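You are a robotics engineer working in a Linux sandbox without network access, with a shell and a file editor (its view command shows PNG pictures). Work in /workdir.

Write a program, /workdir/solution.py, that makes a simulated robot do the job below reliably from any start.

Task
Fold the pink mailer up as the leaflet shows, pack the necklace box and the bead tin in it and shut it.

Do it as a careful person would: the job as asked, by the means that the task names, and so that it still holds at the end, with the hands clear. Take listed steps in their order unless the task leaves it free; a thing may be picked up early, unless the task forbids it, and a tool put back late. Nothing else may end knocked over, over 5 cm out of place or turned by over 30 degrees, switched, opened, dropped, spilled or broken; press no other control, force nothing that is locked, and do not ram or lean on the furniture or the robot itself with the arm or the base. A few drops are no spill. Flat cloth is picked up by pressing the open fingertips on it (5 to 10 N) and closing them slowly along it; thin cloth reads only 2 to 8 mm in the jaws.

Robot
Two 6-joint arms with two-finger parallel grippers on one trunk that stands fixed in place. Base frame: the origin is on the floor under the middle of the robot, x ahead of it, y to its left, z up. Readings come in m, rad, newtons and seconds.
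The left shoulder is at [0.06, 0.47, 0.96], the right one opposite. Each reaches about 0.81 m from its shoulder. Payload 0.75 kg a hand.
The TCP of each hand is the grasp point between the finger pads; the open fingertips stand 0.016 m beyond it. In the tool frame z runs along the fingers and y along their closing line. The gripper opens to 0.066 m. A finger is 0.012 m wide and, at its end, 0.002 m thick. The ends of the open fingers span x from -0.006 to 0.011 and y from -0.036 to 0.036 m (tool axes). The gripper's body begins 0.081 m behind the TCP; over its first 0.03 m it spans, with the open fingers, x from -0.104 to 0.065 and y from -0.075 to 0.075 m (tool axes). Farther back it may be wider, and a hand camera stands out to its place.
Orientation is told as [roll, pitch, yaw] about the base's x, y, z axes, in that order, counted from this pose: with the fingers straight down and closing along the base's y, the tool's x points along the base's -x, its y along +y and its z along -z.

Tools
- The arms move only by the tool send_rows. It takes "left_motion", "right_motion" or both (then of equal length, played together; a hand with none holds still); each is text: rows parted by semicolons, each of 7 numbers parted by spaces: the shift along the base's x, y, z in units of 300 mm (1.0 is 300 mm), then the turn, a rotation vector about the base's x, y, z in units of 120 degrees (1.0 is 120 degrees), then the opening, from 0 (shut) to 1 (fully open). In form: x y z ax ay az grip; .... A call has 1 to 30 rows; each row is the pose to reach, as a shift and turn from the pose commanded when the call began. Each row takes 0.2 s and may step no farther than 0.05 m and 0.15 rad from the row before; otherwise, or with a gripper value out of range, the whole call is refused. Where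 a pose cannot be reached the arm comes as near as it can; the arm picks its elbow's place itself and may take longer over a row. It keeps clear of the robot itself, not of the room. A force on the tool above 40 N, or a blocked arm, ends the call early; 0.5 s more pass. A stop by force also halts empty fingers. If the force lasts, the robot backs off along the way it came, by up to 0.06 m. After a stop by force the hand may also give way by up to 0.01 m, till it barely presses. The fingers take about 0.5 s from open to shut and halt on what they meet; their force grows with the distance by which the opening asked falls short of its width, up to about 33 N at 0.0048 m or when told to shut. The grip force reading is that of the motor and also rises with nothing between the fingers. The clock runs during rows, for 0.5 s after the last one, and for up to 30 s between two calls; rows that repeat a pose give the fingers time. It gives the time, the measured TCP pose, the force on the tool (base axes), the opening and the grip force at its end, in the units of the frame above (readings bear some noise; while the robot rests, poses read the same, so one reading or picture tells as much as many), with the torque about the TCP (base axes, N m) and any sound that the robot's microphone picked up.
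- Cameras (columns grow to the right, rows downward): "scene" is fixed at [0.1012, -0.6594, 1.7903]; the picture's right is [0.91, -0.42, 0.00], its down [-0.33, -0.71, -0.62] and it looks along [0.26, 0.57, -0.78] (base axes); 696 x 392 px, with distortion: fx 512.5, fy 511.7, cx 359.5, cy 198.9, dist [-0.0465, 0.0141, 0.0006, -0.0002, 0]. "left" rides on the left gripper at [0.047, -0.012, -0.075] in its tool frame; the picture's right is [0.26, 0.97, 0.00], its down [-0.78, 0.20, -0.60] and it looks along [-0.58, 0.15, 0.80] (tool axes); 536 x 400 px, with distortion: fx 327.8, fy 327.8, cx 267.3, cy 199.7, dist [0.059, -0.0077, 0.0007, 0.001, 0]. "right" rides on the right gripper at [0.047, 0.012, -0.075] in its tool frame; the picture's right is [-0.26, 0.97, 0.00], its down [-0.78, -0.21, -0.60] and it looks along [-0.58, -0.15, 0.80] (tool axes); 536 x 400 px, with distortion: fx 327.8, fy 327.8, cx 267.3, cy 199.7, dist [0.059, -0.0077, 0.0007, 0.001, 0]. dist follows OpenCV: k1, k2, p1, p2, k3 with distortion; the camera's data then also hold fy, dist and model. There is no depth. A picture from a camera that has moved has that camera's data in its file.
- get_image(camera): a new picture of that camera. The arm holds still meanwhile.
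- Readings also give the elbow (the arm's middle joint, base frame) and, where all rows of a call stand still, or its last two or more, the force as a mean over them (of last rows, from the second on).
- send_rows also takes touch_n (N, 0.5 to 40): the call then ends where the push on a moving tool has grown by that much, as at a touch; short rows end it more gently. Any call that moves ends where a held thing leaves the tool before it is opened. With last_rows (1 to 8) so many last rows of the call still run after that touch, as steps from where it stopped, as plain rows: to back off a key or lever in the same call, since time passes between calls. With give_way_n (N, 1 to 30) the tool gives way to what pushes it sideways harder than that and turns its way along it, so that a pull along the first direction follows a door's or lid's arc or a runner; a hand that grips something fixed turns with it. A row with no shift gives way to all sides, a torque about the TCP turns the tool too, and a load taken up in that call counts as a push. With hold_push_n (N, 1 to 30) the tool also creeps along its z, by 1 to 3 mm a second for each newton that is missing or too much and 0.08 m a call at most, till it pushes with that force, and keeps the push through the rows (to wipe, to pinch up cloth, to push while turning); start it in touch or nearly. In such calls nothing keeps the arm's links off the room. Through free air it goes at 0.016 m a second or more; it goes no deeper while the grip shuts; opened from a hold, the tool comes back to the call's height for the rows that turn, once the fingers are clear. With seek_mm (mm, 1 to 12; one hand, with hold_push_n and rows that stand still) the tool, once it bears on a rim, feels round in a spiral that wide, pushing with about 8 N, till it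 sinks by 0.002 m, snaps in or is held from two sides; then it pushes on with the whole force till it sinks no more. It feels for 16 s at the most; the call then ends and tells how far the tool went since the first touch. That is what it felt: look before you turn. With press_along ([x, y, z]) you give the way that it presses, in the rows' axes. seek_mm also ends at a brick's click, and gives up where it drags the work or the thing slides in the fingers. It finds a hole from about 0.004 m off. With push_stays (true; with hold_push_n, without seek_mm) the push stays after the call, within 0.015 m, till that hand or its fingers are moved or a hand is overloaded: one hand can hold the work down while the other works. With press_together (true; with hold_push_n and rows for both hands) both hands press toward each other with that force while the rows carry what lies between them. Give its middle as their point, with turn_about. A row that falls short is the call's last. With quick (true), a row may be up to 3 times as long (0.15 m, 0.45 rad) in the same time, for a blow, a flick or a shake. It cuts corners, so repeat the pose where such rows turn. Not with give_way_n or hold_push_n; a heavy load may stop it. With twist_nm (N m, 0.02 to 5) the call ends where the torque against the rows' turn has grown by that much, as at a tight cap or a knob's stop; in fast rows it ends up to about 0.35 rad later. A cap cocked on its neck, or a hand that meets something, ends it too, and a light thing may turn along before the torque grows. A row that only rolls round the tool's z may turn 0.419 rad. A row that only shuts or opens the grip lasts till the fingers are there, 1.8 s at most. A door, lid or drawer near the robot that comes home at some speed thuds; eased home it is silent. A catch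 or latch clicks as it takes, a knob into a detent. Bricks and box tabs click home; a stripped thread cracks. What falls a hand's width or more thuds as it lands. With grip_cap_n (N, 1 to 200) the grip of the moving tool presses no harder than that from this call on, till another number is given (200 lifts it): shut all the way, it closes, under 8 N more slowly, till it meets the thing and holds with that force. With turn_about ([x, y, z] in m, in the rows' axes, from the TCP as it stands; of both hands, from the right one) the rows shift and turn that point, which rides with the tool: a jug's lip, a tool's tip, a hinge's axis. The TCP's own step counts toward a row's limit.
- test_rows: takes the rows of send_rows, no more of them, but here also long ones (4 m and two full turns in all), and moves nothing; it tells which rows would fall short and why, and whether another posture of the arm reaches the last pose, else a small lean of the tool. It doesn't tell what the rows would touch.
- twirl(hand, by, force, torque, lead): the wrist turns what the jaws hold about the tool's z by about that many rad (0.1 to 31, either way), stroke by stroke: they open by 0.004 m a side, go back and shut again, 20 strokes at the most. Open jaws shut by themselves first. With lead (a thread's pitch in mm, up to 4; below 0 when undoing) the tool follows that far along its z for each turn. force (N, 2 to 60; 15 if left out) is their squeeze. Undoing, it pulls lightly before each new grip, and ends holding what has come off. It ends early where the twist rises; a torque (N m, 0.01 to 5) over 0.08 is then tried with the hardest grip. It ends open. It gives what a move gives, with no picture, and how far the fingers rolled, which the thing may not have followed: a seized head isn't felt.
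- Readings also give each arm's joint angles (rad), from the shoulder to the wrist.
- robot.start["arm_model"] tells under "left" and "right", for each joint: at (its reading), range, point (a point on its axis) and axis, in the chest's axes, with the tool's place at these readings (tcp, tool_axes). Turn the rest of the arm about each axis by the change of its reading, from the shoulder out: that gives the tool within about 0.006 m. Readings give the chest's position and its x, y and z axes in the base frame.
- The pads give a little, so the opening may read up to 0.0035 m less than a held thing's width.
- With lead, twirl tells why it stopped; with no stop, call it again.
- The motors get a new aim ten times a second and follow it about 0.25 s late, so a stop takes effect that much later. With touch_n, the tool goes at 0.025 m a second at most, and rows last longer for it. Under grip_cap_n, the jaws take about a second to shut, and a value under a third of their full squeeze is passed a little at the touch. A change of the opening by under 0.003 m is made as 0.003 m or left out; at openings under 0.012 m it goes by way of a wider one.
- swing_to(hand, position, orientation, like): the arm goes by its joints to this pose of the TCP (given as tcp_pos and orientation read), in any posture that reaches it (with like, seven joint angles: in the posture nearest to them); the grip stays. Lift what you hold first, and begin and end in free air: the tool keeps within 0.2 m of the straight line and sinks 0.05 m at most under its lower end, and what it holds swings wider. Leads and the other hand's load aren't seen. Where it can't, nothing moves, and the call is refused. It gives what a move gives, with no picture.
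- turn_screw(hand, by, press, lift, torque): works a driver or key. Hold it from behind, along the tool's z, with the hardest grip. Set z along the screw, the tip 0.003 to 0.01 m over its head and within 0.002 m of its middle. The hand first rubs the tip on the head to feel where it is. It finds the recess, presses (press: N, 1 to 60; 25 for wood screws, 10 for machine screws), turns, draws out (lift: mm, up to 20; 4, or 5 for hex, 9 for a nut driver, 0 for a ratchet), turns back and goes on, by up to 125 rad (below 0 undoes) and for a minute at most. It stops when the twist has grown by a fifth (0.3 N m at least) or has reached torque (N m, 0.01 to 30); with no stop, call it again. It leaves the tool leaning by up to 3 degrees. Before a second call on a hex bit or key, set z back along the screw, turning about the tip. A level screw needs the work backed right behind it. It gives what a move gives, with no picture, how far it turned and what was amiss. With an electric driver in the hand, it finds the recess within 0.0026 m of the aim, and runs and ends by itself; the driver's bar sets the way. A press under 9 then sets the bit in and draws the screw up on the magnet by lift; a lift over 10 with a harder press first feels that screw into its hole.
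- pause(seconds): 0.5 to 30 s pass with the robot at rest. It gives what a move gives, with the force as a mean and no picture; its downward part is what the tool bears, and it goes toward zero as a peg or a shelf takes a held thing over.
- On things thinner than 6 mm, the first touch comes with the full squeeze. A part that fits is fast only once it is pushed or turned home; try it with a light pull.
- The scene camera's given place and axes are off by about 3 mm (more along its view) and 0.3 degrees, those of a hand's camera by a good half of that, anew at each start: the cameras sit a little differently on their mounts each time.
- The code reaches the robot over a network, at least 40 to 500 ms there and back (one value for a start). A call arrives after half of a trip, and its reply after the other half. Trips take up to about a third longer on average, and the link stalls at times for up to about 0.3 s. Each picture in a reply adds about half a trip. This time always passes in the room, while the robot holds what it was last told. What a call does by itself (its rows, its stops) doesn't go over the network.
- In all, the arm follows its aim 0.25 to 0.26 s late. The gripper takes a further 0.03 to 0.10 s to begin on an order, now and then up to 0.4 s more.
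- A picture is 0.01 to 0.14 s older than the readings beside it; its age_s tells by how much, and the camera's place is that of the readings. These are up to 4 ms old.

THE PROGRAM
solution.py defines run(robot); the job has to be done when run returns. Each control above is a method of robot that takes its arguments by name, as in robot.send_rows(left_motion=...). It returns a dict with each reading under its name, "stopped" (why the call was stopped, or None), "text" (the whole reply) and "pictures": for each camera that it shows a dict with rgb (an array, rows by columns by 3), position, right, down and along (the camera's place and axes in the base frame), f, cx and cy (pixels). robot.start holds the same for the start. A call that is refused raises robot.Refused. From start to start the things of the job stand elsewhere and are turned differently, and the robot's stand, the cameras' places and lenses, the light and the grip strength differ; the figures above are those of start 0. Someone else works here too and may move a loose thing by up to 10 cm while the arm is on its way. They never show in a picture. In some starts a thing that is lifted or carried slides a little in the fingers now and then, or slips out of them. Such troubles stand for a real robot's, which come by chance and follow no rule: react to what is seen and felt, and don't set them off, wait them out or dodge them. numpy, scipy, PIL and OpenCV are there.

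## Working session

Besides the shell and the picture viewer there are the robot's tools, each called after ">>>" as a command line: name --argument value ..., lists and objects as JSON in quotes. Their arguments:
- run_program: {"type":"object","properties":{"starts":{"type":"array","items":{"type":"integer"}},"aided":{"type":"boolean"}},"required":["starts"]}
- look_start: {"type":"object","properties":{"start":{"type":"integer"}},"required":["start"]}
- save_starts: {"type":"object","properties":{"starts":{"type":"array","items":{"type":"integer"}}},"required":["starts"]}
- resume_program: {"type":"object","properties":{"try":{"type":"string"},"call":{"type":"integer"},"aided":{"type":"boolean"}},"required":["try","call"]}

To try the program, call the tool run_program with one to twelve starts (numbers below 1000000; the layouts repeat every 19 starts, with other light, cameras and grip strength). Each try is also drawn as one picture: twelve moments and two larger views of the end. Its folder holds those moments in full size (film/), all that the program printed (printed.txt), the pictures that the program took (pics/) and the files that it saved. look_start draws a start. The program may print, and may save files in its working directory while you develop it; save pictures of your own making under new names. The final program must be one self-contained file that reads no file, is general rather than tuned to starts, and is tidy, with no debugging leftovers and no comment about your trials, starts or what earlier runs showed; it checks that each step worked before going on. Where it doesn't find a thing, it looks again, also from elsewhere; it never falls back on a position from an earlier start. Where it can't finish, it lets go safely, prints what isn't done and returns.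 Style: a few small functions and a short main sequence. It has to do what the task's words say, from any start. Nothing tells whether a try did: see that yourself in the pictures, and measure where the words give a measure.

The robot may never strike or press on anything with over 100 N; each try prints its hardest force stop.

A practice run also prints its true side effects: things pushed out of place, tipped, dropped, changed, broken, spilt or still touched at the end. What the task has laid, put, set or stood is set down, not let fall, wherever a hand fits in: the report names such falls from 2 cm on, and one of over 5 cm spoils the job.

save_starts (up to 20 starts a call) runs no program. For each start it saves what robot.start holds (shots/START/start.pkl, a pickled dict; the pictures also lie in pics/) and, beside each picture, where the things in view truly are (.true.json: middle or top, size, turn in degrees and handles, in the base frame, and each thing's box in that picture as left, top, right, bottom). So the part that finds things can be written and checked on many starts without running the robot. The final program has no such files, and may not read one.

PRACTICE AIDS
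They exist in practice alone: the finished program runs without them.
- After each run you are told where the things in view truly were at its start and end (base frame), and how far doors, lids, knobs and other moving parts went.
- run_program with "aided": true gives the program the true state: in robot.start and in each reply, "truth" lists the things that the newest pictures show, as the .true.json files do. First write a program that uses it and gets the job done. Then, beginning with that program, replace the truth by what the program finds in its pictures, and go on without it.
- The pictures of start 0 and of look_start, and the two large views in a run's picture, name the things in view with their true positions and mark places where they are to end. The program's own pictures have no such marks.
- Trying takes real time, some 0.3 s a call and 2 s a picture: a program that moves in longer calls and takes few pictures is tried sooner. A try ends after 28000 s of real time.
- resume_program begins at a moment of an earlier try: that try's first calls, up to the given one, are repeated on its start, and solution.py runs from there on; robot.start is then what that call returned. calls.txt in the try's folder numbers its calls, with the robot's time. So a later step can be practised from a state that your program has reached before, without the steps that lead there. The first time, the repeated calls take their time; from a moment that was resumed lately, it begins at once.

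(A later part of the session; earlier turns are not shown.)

```bash
cd /workdir && cat core.py
```

```text
import re

import cv2
import numpy as np
from scipy.optimize import least_squares
from scipy.spatial.transform import Rotation

# Lengths are in mm. Joint angles are in rad, all other angles in degrees.
TABLE, FAR_END = 740.0, 650.0
UP = np.array([0.0, 0.0, 1.0])
DOWN_TOOL = np.diag([-1.0, 1.0, -1.0])


def unit(v):
    return np.asarray(v, float) / np.linalg.norm(v)


def rot(vec):
    return cv2.Rodrigues(np.asarray(vec, float))[0]


def rotvec(R):
    return Rotation.from_matrix(R).as_rotvec()


def turn(axis, deg):
    return rot(np.radians(deg) * unit(axis))


def frame(R=np.eye(3), p=(0, 0, 0)):
    T = np.eye(4)
    T[:3, :3], T[:3, 3] = R, p
    return T


def inv(T):
    return frame(T[:3, :3].T, -T[:3, :3].T @ T[:3, 3])


def apply(T, P):
    return np.asarray(P, float) @ T[:3, :3].T + T[:3, 3]


def about(point, axis, deg):
    R = turn(axis, deg)
    return frame(R, point - R @ np.asarray(point, float))


def shifted(T, by):
    return frame(p=by) @ T


def blend(A, B, t):
    return frame(rot(t * rotvec(B[:3, :3] @ A[:3, :3].T)) @ A[:3, :3], A[:3, 3] + t * (B[:3, 3] - A[:3, 3]))


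def heading(deg):
    return np.array([np.cos(np.radians(deg)), np.sin(np.radians(deg)), 0.0])


def lean(azimuth, tilt, roll=0):
    """Fingers point down, leaning by tilt towards azimuth. At roll 0 they close level, the camera underneath."""
    return turn(UP, azimuth) @ turn((0, 1, 0), -tilt) @ turn(UP, roll) @ DOWN_TOOL


def placed(R, point, local):
    """The tool pose of orientation R that puts its point `local` at `point`."""
    return frame(R, np.asarray(point, float) - R @ np.asarray(local, float))


# ---------------------------------------------------------------- arms

UPPER_ARM, FOREARM, HAND = np.array([59.6, 0.0, 300.0]), 300.0, 199.8
UPPER_LEN, UPPER_SKEW = np.linalg.norm(UPPER_ARM), np.arctan2(59.6, 300.0)
Q_LOW = np.array([-2.95, -1.75, UPPER_SKEW + 0.15, -2.95, 0.1, -2.9])
Q_HIGH = np.array([2.95, 1.18, 3.0, 2.95, 2.1, 2.9])
STIFFNESS = np.array([80, 280, 220, 60, 40, 12.0]) * 1e3
FRICTION = np.array([0.0045, 0.011, 0.006, 0.003, 0.002, 0.004])
TIP = np.array([4.0, 0.0, 15.0])


def rz(a):
    return np.array([[np.cos(a), -np.sin(a), 0], [np.sin(a), np.cos(a), 0], [0, 0, 1]])


def ry(a):
    return np.array([[np.cos(a), 0, np.sin(a)], [0, 1, 0], [-np.sin(a), 0, np.cos(a)]])


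def wrap(a):
    return (a + np.pi) % (2 * np.pi) - np.pi


def shoulder(side):
    return np.array([60.0, 470.0 * side, 960.0])


def forward(side, q):
    A = rz(-side * q[0]) @ ry(q[1])
    B = A @ ry(q[2])
    R = B @ rz(-side * q[3]) @ ry(q[4]) @ rz(-side * q[5])
    return frame(R, shoulder(side) + A @ UPPER_ARM + B[:, 2] * FOREARM + R[:, 2] * HAND)


def joints_for(side, T, near=None):
    w = T[:3, 3] - T[:3, 2] * HAND - shoulder(side)
    waist = np.arctan2(w[1], w[0])
    bend = np.arccos(np.clip((w @ w - UPPER_LEN ** 2 - FOREARM ** 2) / (2 * UPPER_LEN * FOREARM), -1, 1))
    lift = np.arctan2(np.hypot(w[0], w[1]), w[2]) - UPPER_SKEW
    lift -= np.arctan2(FOREARM * np.sin(bend), UPPER_LEN + FOREARM * np.cos(bend))
    elbow = bend + UPPER_SKEW
    W = (rz(waist) @ ry(lift + elbow)).T @ T[:3, :3]
    a, b, c = np.arctan2(W[1, 2], W[0, 2]), np.arccos(np.clip(W[2, 2], -1, 1)), np.arctan2(W[2, 1], -W[2, 0])
    ways = [np.array([-side * waist, lift, elbow, -side * wrap(a + f), b * np.cos(f), -side * wrap(c + f)])
            for f in (0, np.pi)]
    return ways[0] if near is None else min(ways, key=lambda q: np.abs(q - near).sum())


def slack(q):
    return min((q - Q_LOW).min(), (Q_HIGH - q).min())


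def sag(q):
    fore = FOREARM * np.sin(q[1] + q[2])
    return np.array([0, 42e-6 * (UPPER_LEN * np.sin(q[1] + UPPER_SKEW) + fore), 36e-6 * fore, 0, 0, 0])


def hand_boxes(gap):
    """The hand as boxes in the tool frame: fingertips, fingers, rail, two cameras, wrist."""
    y = gap / 2
    return np.array([[(-7, -y - 10, -10), (13, y + 10, 16)], [(-16, -y - 20, -32), (18, y + 20, -10)],
                     [(-24, -y - 28, -81), (24, y + 28, -32)],
                     [(-35, -75, -105), (22, 75, -81)], [(-105, -23, -140), (-30, 23, -90)],
                     [(30, -26, -100), (65, 26, -68)], [(-32, -35, -230), (32, 35, -100)]])


def hand_points(T, gap, n=2):
    grid = np.stack(np.meshgrid(*[np.linspace(0, 1, n)] * 3), -1).reshape(-1, 3)
    return apply(T, np.concatenate([low + grid * (high - low) for low, high in hand_boxes(gap)]))


def clearance(T, things, gap):
    """How far the hand keeps from the points, the table, the robot's stand and the far end of the table."""
    boxes, P = hand_boxes(gap)[:, :, None], apply(inv(T), things)
    d = np.maximum(boxes[:, 0] - P, P - boxes[:, 1]).max(2).min()
    x, _, z = hand_points(T, gap).T
    return min(d, z.min() - TABLE, np.maximum(x - 178, z - 839).min(), np.maximum(FAR_END - x, z - 1010).min())


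class Arm:
    """One arm, steered by where its tool truly is: joint offsets, sag and friction are made up for."""

    def __init__(self, robot, name):
        self.robot, self.name, self.side = robot, name, 1 if name == "left" else -1
        self.offset, self.drag, self.load = np.zeros((3, 6))
        self.lag = np.stack([np.zeros(6), FRICTION], 1)  # per joint: steady droop, friction
        self.lag_cov = np.array([np.diag([0.005, 0.3 * f]) ** 2 for f in FRICTION])
        self.grip, self.push, self.contact = 1.0, np.zeros(3), TIP
        self.take(robot.start)
        self.resync()

    def take(self, reply):
        R = Rotation.from_euler("xyz", reply[self.name + "_orientation"]).as_matrix() @ DOWN_TOOL
        self.read = frame(R, np.array(reply[self.name + "_tcp_pos"]) * 1e3)
        q = np.delete(reply[self.name + "_joint angles"], 2)
        self.q = (q + joints_for(self.side, self.read, q)) / 2
        self.gap = reply[self.name + "_finger_gap"] * 1e3

    def resync(self):
        self.sent, self.aim, self.q_aim = self.read, self.pose(), self.q + self.offset

    def pose(self):
        return forward(self.side, self.q + self.offset)

    def at(self, local=TIP):
        return apply(self.pose(), local)

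    def command(self, T, push):
        q = joints_for(self.side, T, self.q_aim)
        p = apply(T, self.contact)
        J = np.array([apply(forward(self.side, q + 1e-6 * e), self.contact) - p for e in np.eye(6)]) / 1e-6
        load = J @ push / STIFFNESS
        self.drag = np.clip(self.drag + (q + load - self.q_aim - self.load) / 0.0015, -1, 1)
        self.q_aim, self.load = q, load
        return forward(self.side, q - self.offset - sag(q) + self.lag[:, 0] + self.drag * self.lag[:, 1] + load)

    def steps(self, way, step, swing):
        """Cuts waypoints (pose, or (pose, grip, push)) into rows."""
        out, A, g0, f0 = [], self.aim, self.grip, self.push
        for w in way:
            B, g, f = (w + (None, None))[:3] if isinstance(w, tuple) else (w, None, None)
            g, f = g0 if g is None else g, f0 if f is None else np.array(f, float)
            n = max(np.linalg.norm(B[:3, 3] - A[:3, 3]) / step, np.linalg.norm(f - f0) / 3,
                    np.degrees(np.linalg.norm(rotvec(B[:3, :3] @ A[:3, :3].T))) / swing)
            n = max(1, int(np.ceil(n - 1e-6)))
            out += [(blend(A, B, k / n), g0 + (g - g0) * k / n, f0 + (f - f0) * k / n) for k in range(1, n + 1)]
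            A, g0, f0 = B, g, f
        return out

    def rows(self, steps):
        poses = [self.command(T, push) for T, _, push in steps]
        rows = [[*(T[:3, 3] - self.sent[:3, 3]) / 300, *rotvec(T[:3, :3] @ self.sent[:3, :3].T) / np.radians(120), s[1]]
                for T, s in zip(poses, steps)]
        self.sent = poses[-1]
        self.aim, self.grip, self.push = steps[-1]
        return ";".join(" ".join(f"{x:.5f}" for x in row) for row in rows)

    def go(self, *way, step=30, swing=6, **options):
        """Follows the waypoints. Card that springs out of the fingers is no reason to stop."""
        steps = self.steps(way, step, swing)
        while steps:
            part, steps = steps[:24], steps[24:]
            reply = self.robot.send_rows(**{self.name + "_motion": self.rows(part)}, **options)
            self.take(reply)
            if reply["stopped"]:
                self.other.resume(reply)
            if "left the tool" in reply["text"]:
                self.sent = self.read
                steps = part[int(re.search(r"in row (\d+)", reply["text"])[1]) - 1:] + steps
            elif reply["stopped"] or "out of reach" in reply["text"]:
                self.resync()
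                return False
        return True

    def resume(self, reply):
        """A stop of either arm ends the push of both: takes it up again."""
        self.take(reply)
        self.sent = self.read
        if self.push.any():
            self.take(self.robot.send_rows(**{self.name + "_motion": self.rows(self.steps([self.aim], 30, 6))}))

    def learn_lag(self):
        miss = np.clip(self.q_aim - self.offset - self.q, -0.02, 0.02)
        for j in np.flatnonzero(np.abs(self.drag) == 1):
            h, P = np.array([1.0, self.drag[j]]), self.lag_cov[j] + np.diag([0.002 ** 2, 0.0003 ** 2])
            gain = P @ h / (h @ P @ h + 0.0015 ** 2)
            self.lag[j] += gain * miss[j]
            self.lag_cov[j] = P - np.outer(gain, h @ P)

    def reach(self, *way, within=1.2, **options):
        """Goes through free air, then corrects until the contact point is where it should be."""
        self.go(*way, **options)
        for _ in range(3):
            self.learn_lag()
            if np.linalg.norm(self.at(self.contact) - apply(self.aim, self.contact)) < within:
                break
            self.q_aim = self.q + self.offset
            self.go(self.aim)

    def bear(self, force):
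        """From a touch: stays where it has got to and presses down with this force."""
        self.aim = shifted(self.aim, UP * (self.at(self.contact) - apply(self.aim, self.contact)))
        self.q_aim = joints_for(self.side, self.aim, self.q_aim)
        self.go((self.aim, None, -force * UP))

    def swing_to(self, T):
        self.push = np.zeros(3)
        self.sent, self.aim = self.command(T, self.push), T
        angles = Rotation.from_matrix(self.sent[:3, :3] @ DOWN_TOOL).as_euler("xyz")
        self.take(self.robot.swing_to(hand=self.name, position=(self.sent[:3, 3] / 1e3).tolist(), orientation=angles.tolist(),
                                      like=np.insert(self.q_aim - self.offset, 2, 0).tolist()))

    def travel(self, T, things, grip=None):
        """Goes to a pose in free air by the way that keeps best clear of the given points."""
        def lifted(q):
            A = forward(self.side, q)
            return [np.clip(joints_for(self.side, shifted(A, up * UP - back * A[:3, 2]), q), Q_LOW, Q_HIGH)
                    for back, up in ((0, 0), (70, 0), (0, 70), (90, 90), (0, 170), (120, 220))]

        def leg(a, b):
            return [forward(self.side, q) for q in np.linspace(a, b, int(np.abs(b - a).max() / 0.08) + 2)[1:]]

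        def cost(a, b):
            return sum(1 + max(0, 50 - clearance(P, things, self.gap)) ** 2 / 20 for P in leg(a, b))

        start, goal = self.q_aim, joints_for(self.side, T)
        outs, ins = [(cost(start, q), q) for q in lifted(start)], [(cost(q, goal), q) for q in lifted(goal)]
        _, a, b = min(((c + cost(a, b) + d, a, b) for c, a in outs for d, b in ins), key=lambda way: way[0])
        way = leg(start, a) + leg(a, b) + leg(b, goal)
        c = min(clearance(P, things, self.gap) for P in way)
        print("travel", self.name, round(c), round(slack(goal), 2), goal.round(2)) if c < 8 or slack(goal) < 0.05 else 0
        self.reach((way[0], grip, (0, 0, 0)), *way[1:], step=42, swing=7.5)


# ---------------------------------------------------------------- the mailer
# Its frame lies on the table under the middle of the base: u towards the lid, v to the left.

CARD = 2.8


def both_sides(half):
    return half + [(u, -v) for u, v in half[::-1]]


def mirrored(outline, su, sv):
    return [(u * su, v * sv) for u, v in outline]


EAR = [(63.5, 95), (63.5, 152), (106, 152), (121.1, 127), (121.2, 95)]
WING = [(126, 86.7), (129, 98.6), (134.5, 109), (144.2, 118.8), (158.3, 130.6), (178, 141), (217, 141), (236, 86.7)]
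OUTER = [(62.3, 98.4), (62.3, 161.8), (-62.3, 161.8), (-62.3, 98.4)]
TOP = [(58.2, 161.3), (58.2, 168.2), (-58.2, 168.2), (-58.2, 161.3)]
INNER = [(58, 168.2), (55, 229), (44, 229), (43, 231.3), (22, 231.3), (21, 229),
         (-21, 229), (-22, 231.3), (-43, 231.3), (-44, 229), (-55, 229), (-58, 168.2)]
SLOTS = [[(a, s * 88.8), (b, s * 88.8), (b, s * 93.8), (a, s * 93.8)] for s in (1, -1) for a, b in ((20, 45), (-45, -20))]
# name: (parent, a point of the crease, direction away from the crease, outline)
PANELS = {
    "base": (None, (0, 0), (1, 0), both_sides([(61.5, 98.4), (-61.5, 98.4)])),
    "front": ("base", (-61.5, 0), (-1, 0), both_sides([(-61.5, 95), (-124, 95), (-124, 11), (-117, 8), (-113.5, 3)])),
    "back": ("base", (61.5, 0), (1, 0), both_sides([(61.5, 95), (124.3, 95)])),
    "lid": ("back", (124.3, 0), (1, 0), both_sides([(124.3, 86.7), (244, 86.7)])),
    "tuck": ("lid", (244, 0), (1, 0), both_sides([(244, 83), (281, 82), (291, 79), (298, 72), (301, 62)])),
}
for _s, _n in ((1, "L"), (-1, "R")):
    PANELS["fear" + _n] = ("front", (0, 95 * _s), (0, _s), mirrored(EAR, -1, _s))
    PANELS["bear" + _n] = ("back", (0, 95 * _s), (0, _s), mirrored(EAR, 1, _s))
    PANELS["outer" + _n] = ("base", (0, 98.4 * _s), (0, _s), mirrored(OUTER, 1, _s))
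    PANELS["top" + _n] = ("outer" + _n, (0, 161.3 * _s), (0, _s), mirrored(TOP, 1, _s))
    PANELS["inner" + _n] = ("top" + _n, (0, 168.2 * _s), (0, _s), mirrored(INNER, 1, _s))
    PANELS["wing" + _n] = ("lid", (0, 86.7 * _s), (0, _s), mirrored(WING, 1, _s))


def panel_frames(angles):
    """For each panel, the motion from the flat blank to its folded place."""
    F = {}
    for name, (parent, crease, out, _) in PANELS.items():
        fold = about(np.array([*crease, CARD / 2]), (out[1], -out[0], 0), angles.get(name, 0.0))
        F[name] = F[parent] @ fold if parent else np.eye(4)
    return F


def panel_points(outline, step=14):
    P = np.array(outline, np.float32)
    grid = np.stack(np.meshgrid(*[np.arange(a, b, step) for a, b in zip(P.min(0), P.max(0))]), -1).reshape(-1, 2)
    inside = [g for g in grid if cv2.pointPolygonTest(P, g.tolist(), False) > 0]
    rim = [np.linspace(a, b, int(np.linalg.norm(b - a) / step) + 1, endpoint=False) for a, b in zip(P, np.roll(P, -1, 0))]
    return np.insert(np.vstack(inside + rim), 2, CARD / 2, 1)


PANEL_POINTS = {name: panel_points(panel[3]) for name, panel in PANELS.items()}


def mailer_points(M, angles):
    return np.vstack([apply(M @ F, PANEL_POINTS[name]) for name, F in panel_frames(angles).items()])


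def camera_pose(pic):
    u, _, vt = np.linalg.svd(np.array([pic["right"], pic["down"], pic["along"]]).T)
    return frame(u @ vt, np.array(pic["position"]) * 1e3)


def project(pic, X):
    z = np.maximum(X[..., 2], 1.0)
    x, y = X[..., 0] / z, X[..., 1] / z
    k1, k2, p1, p2, k3 = pic["dist"]
    r2 = np.minimum(x * x + y * y, 2)
    d = 1 + r2 * (k1 + r2 * (k2 + r2 * k3))
    return np.stack([pic["f"] * (x * d + 2 * p1 * x * y + p2 * (r2 + 2 * x * x)) + pic["cx"],
                     pic["fy"] * (y * d + p1 * (r2 + 2 * y * y) + 2 * p2 * x * y) + pic["cy"]], -1)
```

```bash
cd /workdir && cat lab.py && cat ops.py && cat solution.py
```

```text
"""Development helpers: truth-driven world, clearance warnings, saved states."""
from core import *
import pickle,dev,flatfit,card
np.set_printoptions(precision=1,suppress=True,linewidth=200)
SHORT={'back wall':'back','front wall':'front','lid':'lid','tuck flap':'tuck'}
for a,b in(('left','L'),('right','R')): SHORT.update({a+' back ear':'bear'+b,a+' front ear':'fear'+b,a+' outer wall':'outer'+b,a+' wall top':'top'+b,a+' inner wall':'inner'+b,a+' lid wing':'wing'+b})
def boxes(side): return {'rail':(-35,22,-75,75,-105,-81),'d405':(-105,-30,-23,23,-140,-90),'cam':(30,65,-14-12*side,14-12*side,-100,-68),'motor':(-30,30,-35,35,-220,-100)}
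def boxpts(b): return np.stack(np.meshgrid(*[np.linspace(b[2*i],b[2*i+1],2+int((b[2*i+1]-b[2*i])/15)) for i in range(3)]),-1).reshape(-1,3)
def boxdist(b,P):
    d=np.maximum(np.array(b[::2])-P,P-np.array(b[1::2]));return (np.linalg.norm(np.maximum(d,0),axis=1)+np.minimum(d.max(1),0)).min()
def panelpts(n):
    P=np.array(PANELS[n][3],float);G=np.stack(np.meshgrid(np.arange(P[:,0].min(),P[:,0].max(),12),np.arange(P[:,1].min(),P[:,1].max(),12)),-1).reshape(-1,2)
    G=np.array([g for g in G if cv2.pointPolygonTest(P.astype('f4'),tuple(map(float,g)),False)>=0]+[a+t*(b-a) for a,b in zip(P,np.roll(P,-1,0)) for t in np.linspace(0,1,6)]);return np.c_[G,np.full(len(G),1.4)]
PP={n:panelpts(n) for n in PANELS}
def clear2(side,T,M,ang,other=None,lim=8):
    out={};F=panel_frames(ang);Ti=inv(T)
    for k,b in boxes(side).items():
        P=apply(T,boxpts(b));out[k+'-table']=P[:,2].min()-TABLE;out[k+'-platform']=boxdist((-500,178,-700,700,740,839),P)
        for n in PANELS: out[k+'-'+n]=boxdist(b,apply(Ti@M@F[n],PP[n]))
        if other is not None:
            for k2,b2 in boxes(-side).items(): out[k+'-other '+k2]=boxdist(b2,apply(inv(other),P))
    return {k:round(v) for k,v in out.items() if v<lim}
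class Rec(dev.Rec):
    def __getattr__(s,name):
        f=super().__getattr__(name)
        def call(**kw):
            r=f(**kw)
            ex=[l[:140] for l in r.get('text','').split('\n') if l and not l.startswith(('time','left_','right_','chest','left joints','right joints','stops so','truth'))]
            if ex and name!='get_image': print('!!',s.n,ex)
            return r
        return call
class Lab:
    def __init__(s,robot,state=None):
        s.r=Rec(robot);s.L=Arm(s.r,'left');s.R=Arm(s.r,'right');s.ang={};s.things={};s.L.other=s.R;s.R.other=s.L
        if state:
            d=pickle.load(open('/workdir/st/'+state,'rb'));s.r.n=d['n'];s.ang=d['ang'];s.M=d['M'];s.tilt=0
            for a in(s.L,s.R): a.__dict__.update(d[a.name])
            s.pic('scene');s.upd()
        else:
            s.upd()
            for a in(s.L,s.R): a.mount=inv(a.read)@camera_pose(robot.start['pictures'][a.name])
    def save(s,name):
        pickle.dump(dict(n=s.r.n,ang=s.ang,M=s.M,**{a.name:{k:v for k,v in a.__dict__.items() if k not in('robot','other')} for a in(s.L,s.R)}),open('/workdir/st/'+name,'wb'));print('saved',name,'call',s.r.n)
    def upd(s):
        s.seen=[]
        for t in s.r.last.get('truth',[]):
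            n=t['name'][12:];s.things[t['name']]=t
            if t['name']=='pink mailer': s.M=frame(turn(UP,t['yaw']+90),[t['centre'][0]*1e3,t['centre'][1]*1e3,TABLE]);s.tilt=t['tilt']
            elif n in SHORT: s.ang[SHORT[n]]=t['now'];s.seen.append(SHORT[n])
    def pose(s,p,R,loc=TIP): return s.M@placed(R,p,loc)
    def where(s,a,loc=None): return apply(inv(s.M),a.at(a.contact if loc is None else loc))
    def say(s,tag,a,names=None,loc=None):
        s.upd();err=a.at(a.contact)-apply(a.aim,a.contact)
        A=' '.join(f'{k}:{s.ang[k]:.0f}'+('' if k in s.seen else '?') for k in (names.split() if names else [k for k in s.ang if abs(s.ang[k])>1.5]) if k in s.ang)
        c=clear2(a.side,a.pose(),s.M,s.ang,(s.R if a is s.L else s.L).pose(),4)
        print(tag,f'#{s.r.n}',s.where(a,loc),'e',(s.M[:3,:3].T@err).round(),f'M{s.M[0,3]:.0f},{s.M[1,3]:.0f},{np.degrees(np.arctan2(s.M[1,0],s.M[0,0])):.0f},{s.tilt}',A,c or '')
    def travel(s,a,T,grip=None):
        o=s.R if a is s.L else s.L
        a.travel(T,np.vstack([mailer_points(s.M,s.ang),hand_points(o.pose(),o.gap,4)]),grip)
    def pic(s,*cams):
        for c in cams: r=s.r.get_image(camera=c)
        return r['pictures'][c]
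    def calib(s,a,poses):
        obs=[];m=lambda T:frame(T[:3,:3],T[:3,3]/1e3);mm=lambda T:frame(T[:3,:3],T[:3,3]*1e3)
        for i,T in enumerate(poses):
            (a.reach if i else a.swing_to)(T);c=s.pic(a.name);M=shifted(s.M,(0,0,1.4));q=joints_for(a.side,camera_pose(c)@inv(a.mount),a.q)
            CM,info=flatfit.fit(c,m(inv(forward(a.side,q+a.offset)@a.mount)@M),flatfit.finger_mask(c,a.gap/1e3,m(a.mount)))
            if info and info['n']>80: obs.append((q,M@inv(mm(CM))@inv(a.mount)))
            def f(x): return np.concatenate([np.r_[T[:3,3]-forward(a.side,q+x)[:3,3],rotvec(T[:3,:3]@forward(a.side,q+x)[:3,:3].T)*170] for q,T in obs]+[x/[.02,.01,.02,.05,.05,.05]])
            r=least_squares(f,a.offset);a.q_aim=a.q_aim+r.x-a.offset;a.offset=r.x;a.aim=forward(a.side,a.q_aim)
        print('cal',a.name,len(obs),np.degrees(a.offset),np.abs(r.fun[:-6]).max().round(1))
    def grasp(s,panel,uv,d,ang,flip=1,depth=TIP):
        "tool pose with the fingertips at flat point uv of the panel, pointing along flat direction d"
        z=unit([*d,0.]);y=-UP*flip
        return s.M@panel_frames({**s.ang,**ang})[panel]@placed(np.array([np.cross(y,z),y,z]).T,[*uv,CARD/2],depth)
from lab import *
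def hold(e,a,p,R,F=18,grip=.9):
    a.contact=TIP;e.travel(a,e.pose((*p,40),R),grip);a.reach(e.pose((*p,10),R))
    a.go(e.pose((*p,-1),R),step=3);a.bear(F);e.say('hold',a)
def unhold(e,a,up=50):
    a.go((a.aim,None,(0,0,0)),shifted(a.aim,(0,0,up)))
def pry(e,a,panel,uv,to,tilt=18,flip=1,pre=(7,8),watch=''):
    _,h,d,_=PANELS[panel];d=np.array([*d,0.]);az=np.degrees(np.arctan2(-d[1],-d[0]));flip=max((1,-1),key=lambda f:slack(joints_for(a.side,e.pose((*uv,0),lean(az,tilt,90*f)))));O=lean(az,tilt,90*flip);a.contact=loc=np.array((4,33*flip,15.))
    P=lambda s,z:e.pose(np.r_[uv,z]+d*s,O,loc);watch=watch or panel
    e.travel(a,P(10,35),1);a.reach(P(6,7))
    a.go(P(6,-4),step=3);z0=e.where(a)[2]
    a.go(P(-pre[0],z0-2),step=3);e.say('push',a,watch);M=e.M
    a.go(P(-pre[0],z0+4),step=.4);e.say('ramp',a,watch)
    def arc(t): return M@placed(O,apply(panel_frames(to(t))[panel],np.r_[uv,.8]-np.interp(t,(0,.4),pre)*d)+z0*UP,loc)
    a.go(*[arc(t) for t in np.linspace(.15,1,8)],step=3);e.say('lift',a,watch)
    return P,z0
def drag(e,a,x,y,yaw,F=6):
    hold(e,a,(-25,0),lean(-90,20),F,.9);A=a.aim;M=e.M
    B=shifted(A,(x-M[0,3],y-M[1,3],0));C=frame(turn(UP,yaw),(x,y,TABLE))@inv(M)@A
    d=unit(B[:3,3]-A[:3,3])*F*.5
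    a.go((A,None,(d[0],d[1],-F)),B,step=8);e.say('slid',a);a.go((B,None,(0,0,-F)),C,step=8,swing=2);e.pic('scene');e.say('spun',a);unhold(e,a,70)
def end_wall(e,su):
    L,R=e.L,e.R;wall,ear=('back','bearL') if su>0 else ('front','fearL');w=ear+' '+wall
    def G(W,E,back=0,diag=35):
        d=np.array([su*np.sin(np.radians(diag)),np.cos(np.radians(diag))])
        return M@inv(e.M)@e.grasp(ear,np.array((102*su,126))+back*d,-d,{wall:W,ear:E},flip=-su)
    sched=[(W,np.interp(W,[0,80,160],[45,0,-30])) for W in (0,25,50,75,100,125,150)]
    hold(e,R,(25*su,-195),lean(90,30))
    P,z0=pry(e,L,ear,(80*su,152),lambda t:{ear:40*t},watch=w)
    L.go(shifted(L.aim,e.M[:3,1]*30),step=6);e.say('off',L,w);M=e.M
    low=L.contact=np.array((4,33*su*-1,15.));R0=(inv(M)@G(0,45))[:3,:3]
    S=lambda v,z:M@placed(R0,(98*su,v,z),low)
    e.travel(L,S(165,30));L.reach(S(162,z0+4));e.say('pre',L,w)
    L.go(S(138,z0+4),step=5);e.say('under',L,w);L.contact=TIP
    L.go((G(0,45),.15),step=4);L.go((L.aim,0));e.say('shut',L,w);print(L.gap)
    for W,E in((25,30),(50,17),(75,3),(100,-8),(120,-15),(138,-30)):
        L.go(G(W,E),step=10);L.learn_lag()
    e.pic('scene');w=f'{wall} {ear} {ear[:-1]}R';e.say(138,L,w)
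    for W,E,F in((146,-42,6),(152,-52,10),(156,-56,14)):
        L.go((G(W,E),None,(0,0,-F)),step=5);e.r.pause(seconds=3);e.pic('scene');e.say(W,L,w)
    e.r.pause(seconds=10);e.pic('scene');e.say('held',L,w)
    L.go((G(138,-30),None,(0,0,0)),G(115,-10),G(96,0),G(94,30),step=10);e.say('up',L,w)
    L.go((L.aim,.7));L.go(G(94,20,60));e.pic('scene');e.say('free',L)
EARWAY={(1,1):((-5,35,35),(54,55,55),(0,0,0)),(1,-1):((-5,6,9),(50,54,60),(-45,-57,-69)),(-1,1):((-12,-18,-25),(46,40,35),(-117,)*3),(-1,-1):((0,-6,-12),(32,)*3,(67,)*3)}
def ear_pose(su,sv,t,r=44,z=0):
    c,s=np.cos(np.radians(t)),np.sin(np.radians(t));az,tilt,roll,h=[np.interp(t,(0,55,112),k) for k in EARWAY[su,sv]+((32,40,40) if su>0 else (22,30,34),)]
    return placed(lean((su*az-90)*sv,tilt,roll),(su*(61.5-r*s+5*c),sv*(95+r*c+5*s),h+z),TIP)
def ear(e,a,su,sv,peak=116):
    a.contact=TIP;name=('bear' if su>0 else 'fear')+('L' if sv>0 else 'R');w=name+(' back' if su>0 else ' front');M=e.M
    P=lambda *k:M@ear_pose(su,sv,*k)
    e.travel(a,P(-12,75,25),0);a.reach(P(-12))
    a.go(*[P(t) for t in np.linspace(0,50,5)],step=8);e.say('mid',a,w);a.learn_lag()
    a.go(*[P(t) for t in np.linspace(60,peak,6)],step=8);e.say('peak',a,w)
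    e.r.pause(seconds=10);a.go(*[P(t) for t in np.linspace(peak,50,5)],P(50,70,25),step=10);e.pic('scene');e.say('rest',a,w)
def nudge(e,a,su,sv):
    name=('bear' if su>0 else 'fear')+('L' if sv>0 else 'R');w=name+(' back' if su>0 else ' front');M=e.M
    O=max((lean(-90*sv,40,r) for r in(6,-6)),key=lambda O:O[0,1]*O[2,1]*su);k=-np.sign(O[0,1])*su
    u=max(15,su*apply(panel_frames(e.ang)[name],(su*106,sv*152,0))[0]-56);print('u',u)
    P=lambda z,g,v=132:(M@placed(O,(su*u,sv*v,z),(4,33*k*g,15)),g)
    a.contact=np.array((4,33*k,15.));e.travel(a,P(35,1,180)[0],1);a.reach(P(20,1,165));a.go(P(12,1),step=10)
    a.go(P(1,1),step=3);a.bear(5);e.say('down',a,w)
    a.go(*[(a.aim@frame(p=(0,33*k*(1-g),0)),g) for g in np.linspace(1,.27,9)[1:]]);e.say('shut',a,w,loc=(4,33*k*.27,15))
    a.go((shifted(a.aim,UP*8),.5,(0,0,0)),shifted(a.aim,M[:3,1]*sv*40+UP*60));e.pic('scene');e.say('free',a,w)
def lift_strip(e,a,sv):
    n='L' if sv>0 else 'R';w=f'outer{n} top{n} inner{n} fear{n} bear{n} front back'
    A=lambda o,t:{'outer'+n:o,'top'+n:t,'inner'+n:t}
    P,z0=pry(e,a,'inner'+n,(0,229*sv),lambda t:A(0,20*t),watch=w)
    a.go(shifted(a.aim,e.M[:3,1]*30*sv),step=6);e.say('off',a,w);M=e.M
    flip=np.sign(a.contact[1]);O=lean(-90*sv,50,90*flip)
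    S=lambda p:M@placed(O,p,a.contact)
    e.travel(a,S((0,245*sv,30)));a.reach(S((0,240*sv,z0+5)));a.go(S((0,210*sv,z0+6)),step=5);e.say('under',a,w)
    for o,t in((10,10),(30,12),(50,14),(70,16),(90,18),(92,28)):
        a.go(S(apply(panel_frames(A(o,t))['inner'+n],(0,205*sv,-1))),step=8);e.say(o,a,w);a.learn_lag()
    e.pic('scene');e.r.pause(seconds=10)
    a.go(*[S(apply(panel_frames(A(o,14))['inner'+n],(0,205*sv,-1))) for o in(80,60,40)],step=10);a.go(shifted(a.aim,e.M[:3,1]*50*sv+UP*20));e.pic('scene');e.say('rest',a,w)
def strip_pt(sv,o,t,r,u=0):
    n='L' if sv>0 else 'R'
    return apply(panel_frames({'outer'+n:o,'top'+n:t,'inner'+n:t})['inner'+n],(u,sv*(168.2+r),0))
def side_wall(e,a,sv,lam=20,flip=1):
    n='L' if sv>0 else 'R';w=f'outer{n} top{n} inner{n} fear{n} bear{n} front back'
    O=lambda tilt,l=lam:turn((0,1,0),-l)@lean(-90*sv,tilt,90*flip)
    k=np.sign(O(0)[1,1])*sv   # tool y sign of the outer finger
    a.contact=B=np.array((4,33*k,15.));M=e.M
    S=lambda v,z:M@placed(O(18,0),(0,sv*v,z),B)
    e.travel(a,S(239,35),1);a.reach(S(235,7))
    a.go(S(235,-4),step=3);z0=e.where(a)[2]
    a.go(S(222,z0-2),step=3);e.say('push',a,w);M=e.M
    a.go(S(222,z0+4),step=.4);e.say('ramp',a,w)
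    a.go(*[S(*(strip_pt(sv,0,t,r)[1:]*(sv,1)+(0,z0))) for t,r in zip(np.linspace(4,32,8),np.linspace(54,52,8))],step=3);e.say('lift',a,w)
    e.r.pause(seconds=3)
    a.go(S(245,45),step=8);e.say('off',a,w);M=e.M
    def C(v,z,tilt,l,g): return (M@placed(O(tilt,l),(0,sv*v,z),(4,-k*g/2,15)),g/66)
    def D(o,t,*rest): return C(*strip_pt(sv,o,t,42)[1:]*(sv,1),*rest)
    a.contact=TIP;a.go(C(300,50,18,0,66));a.go(C(260,45,38,0,0));a.reach(C(242,z0+7,38,0,0))
    a.go(C(214,z0+9,38,0,0),step=5);e.say('under',a,w)
    for p in(C(202,34,38,0,0),D(20,25,38,4,0),D(45,25,32,10,15),D(68,27,25,16,40),D(88,32,16,lam,66),D(90,42,10,lam,66)):
        a.go(p,step=8);e.say('roll',a,w,loc=(4,-k*a.gap/2,15));a.learn_lag()
    for t,tilt,g in((50,8,60),(58,5,55),(66,2,48),(72,0,41)):
        a.go(D(90,t,tilt,lam,g),step=4)
    e.say('caged',a,w,loc=(4,-k*a.gap/2,15));e.save('e2b')
    a.go(*[C(101-g,z,0,lam,g) for g,z in((38,22),(34,12),(26,10),(18,9),(11,9))],step=3)
    a.go((a.aim,0));e.pic('scene');e.say('pinch',a,w);print(a.gap)
    seat(e,a,sv,lam,flip)
def seat(e,a,sv,lam,flip,cap=11):
    n='L' if sv>0 else 'R';w=f'outer{n} top{n} inner{n} front back'
    P=lambda z:e.pose((0,sv*95,z),turn((0,1,0),-lam)@lean(-90*sv,0,90*flip))
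    a.contact=TIP;a.go((a.aim,.3));a.reach(P(42));a.go((a.aim,0),grip_cap_n=cap);a.go(P(8),step=3);e.say('seat',a,w)
    a.go(P(e.where(a)[2]),grip_cap_n=200)
EARWAY2={(1,1):((0,22,42),(51,42,38),(15,15,5)),(-1,1):((-30,-4,22),(44,42,41),(-84,)*3)}
def ear2_pose(su,sv,t,r=44,z=0):
    c,s=np.cos(np.radians(t)),np.sin(np.radians(t));az,tilt,roll=[np.interp(t,(10,80,150),k) for k in EARWAY2[su,sv]]
    return placed(lean((su*az-90)*sv,tilt,roll),(su*(61.5-r*s+4*c),sv*(95+r*c+4*s),33+z),TIP)
def ear2(e,a,su,sv,peak=150):
    a.contact=TIP;name=('bear' if su>0 else 'fear')+('L' if sv>0 else 'R');w=name+(' back' if su>0 else ' front');M=e.M
    P=lambda *k:M@ear2_pose(su,sv,*k);t0=e.ang[name]-16
    e.travel(a,P(t0,75,25),0);a.reach(P(t0))
    a.go(*[P(t) for t in np.linspace(t0+10,80,6)],step=8);e.say('mid',a,w);a.learn_lag();M=e.M
    a.go(*[P(t) for t in np.linspace(90,peak,6)],step=8);e.pic('scene');e.say('peak',a,w)
    e.r.pause(seconds=10);a.go(*[P(t) for t in np.linspace(peak,75,6)],P(70,60,45),step=10);e.pic('scene');e.say('rest',a,w)
def square(e,a,su,sv=1):
    wall='back' if su>0 else 'front';name=('bear' if su>0 else 'fear')+('L' if sv>0 else 'R');w=f'{wall} {name} lid';M=e.M;W0=e.ang[wall];a.contact=TIP
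    def P(W,up=0):
        l=27+su*np.interp(W,(W0,96),(-6,6))
        return M@placed(turn((0,1,0),-l)@lean(-90*sv,0,90),apply(panel_frames({wall:W,name:90})[name],(su*(61.5+33),sv*(95+35),1.4)),TIP+(0,0,up))
    e.travel(a,P(W0,45),.6);a.reach(P(W0));a.go((a.aim,0));e.say('shut',a,w)
    a.go(P(96),step=4);e.say('pull',a,w);a.go(P(90));a.go((a.aim,.6));a.go(P(90,50));e.pic('scene');e.say('up',a,w)
import sys;sys.path.insert(0,'/workdir')
from ops import *
def run(robot):
    e=Lab(robot,'e3');L,R=e.L,e.R
    seat(e,L,1,24,1);L.bear(4);unhold(e,R);e.say('held',L);e.save('f0')
    for su in(-1,1): nudge(e,R,su,-1);ear(e,R,su,-1,125)
    e.save('f1')
    side_wall(e,R,-1,20,1);e.save('f2')
```

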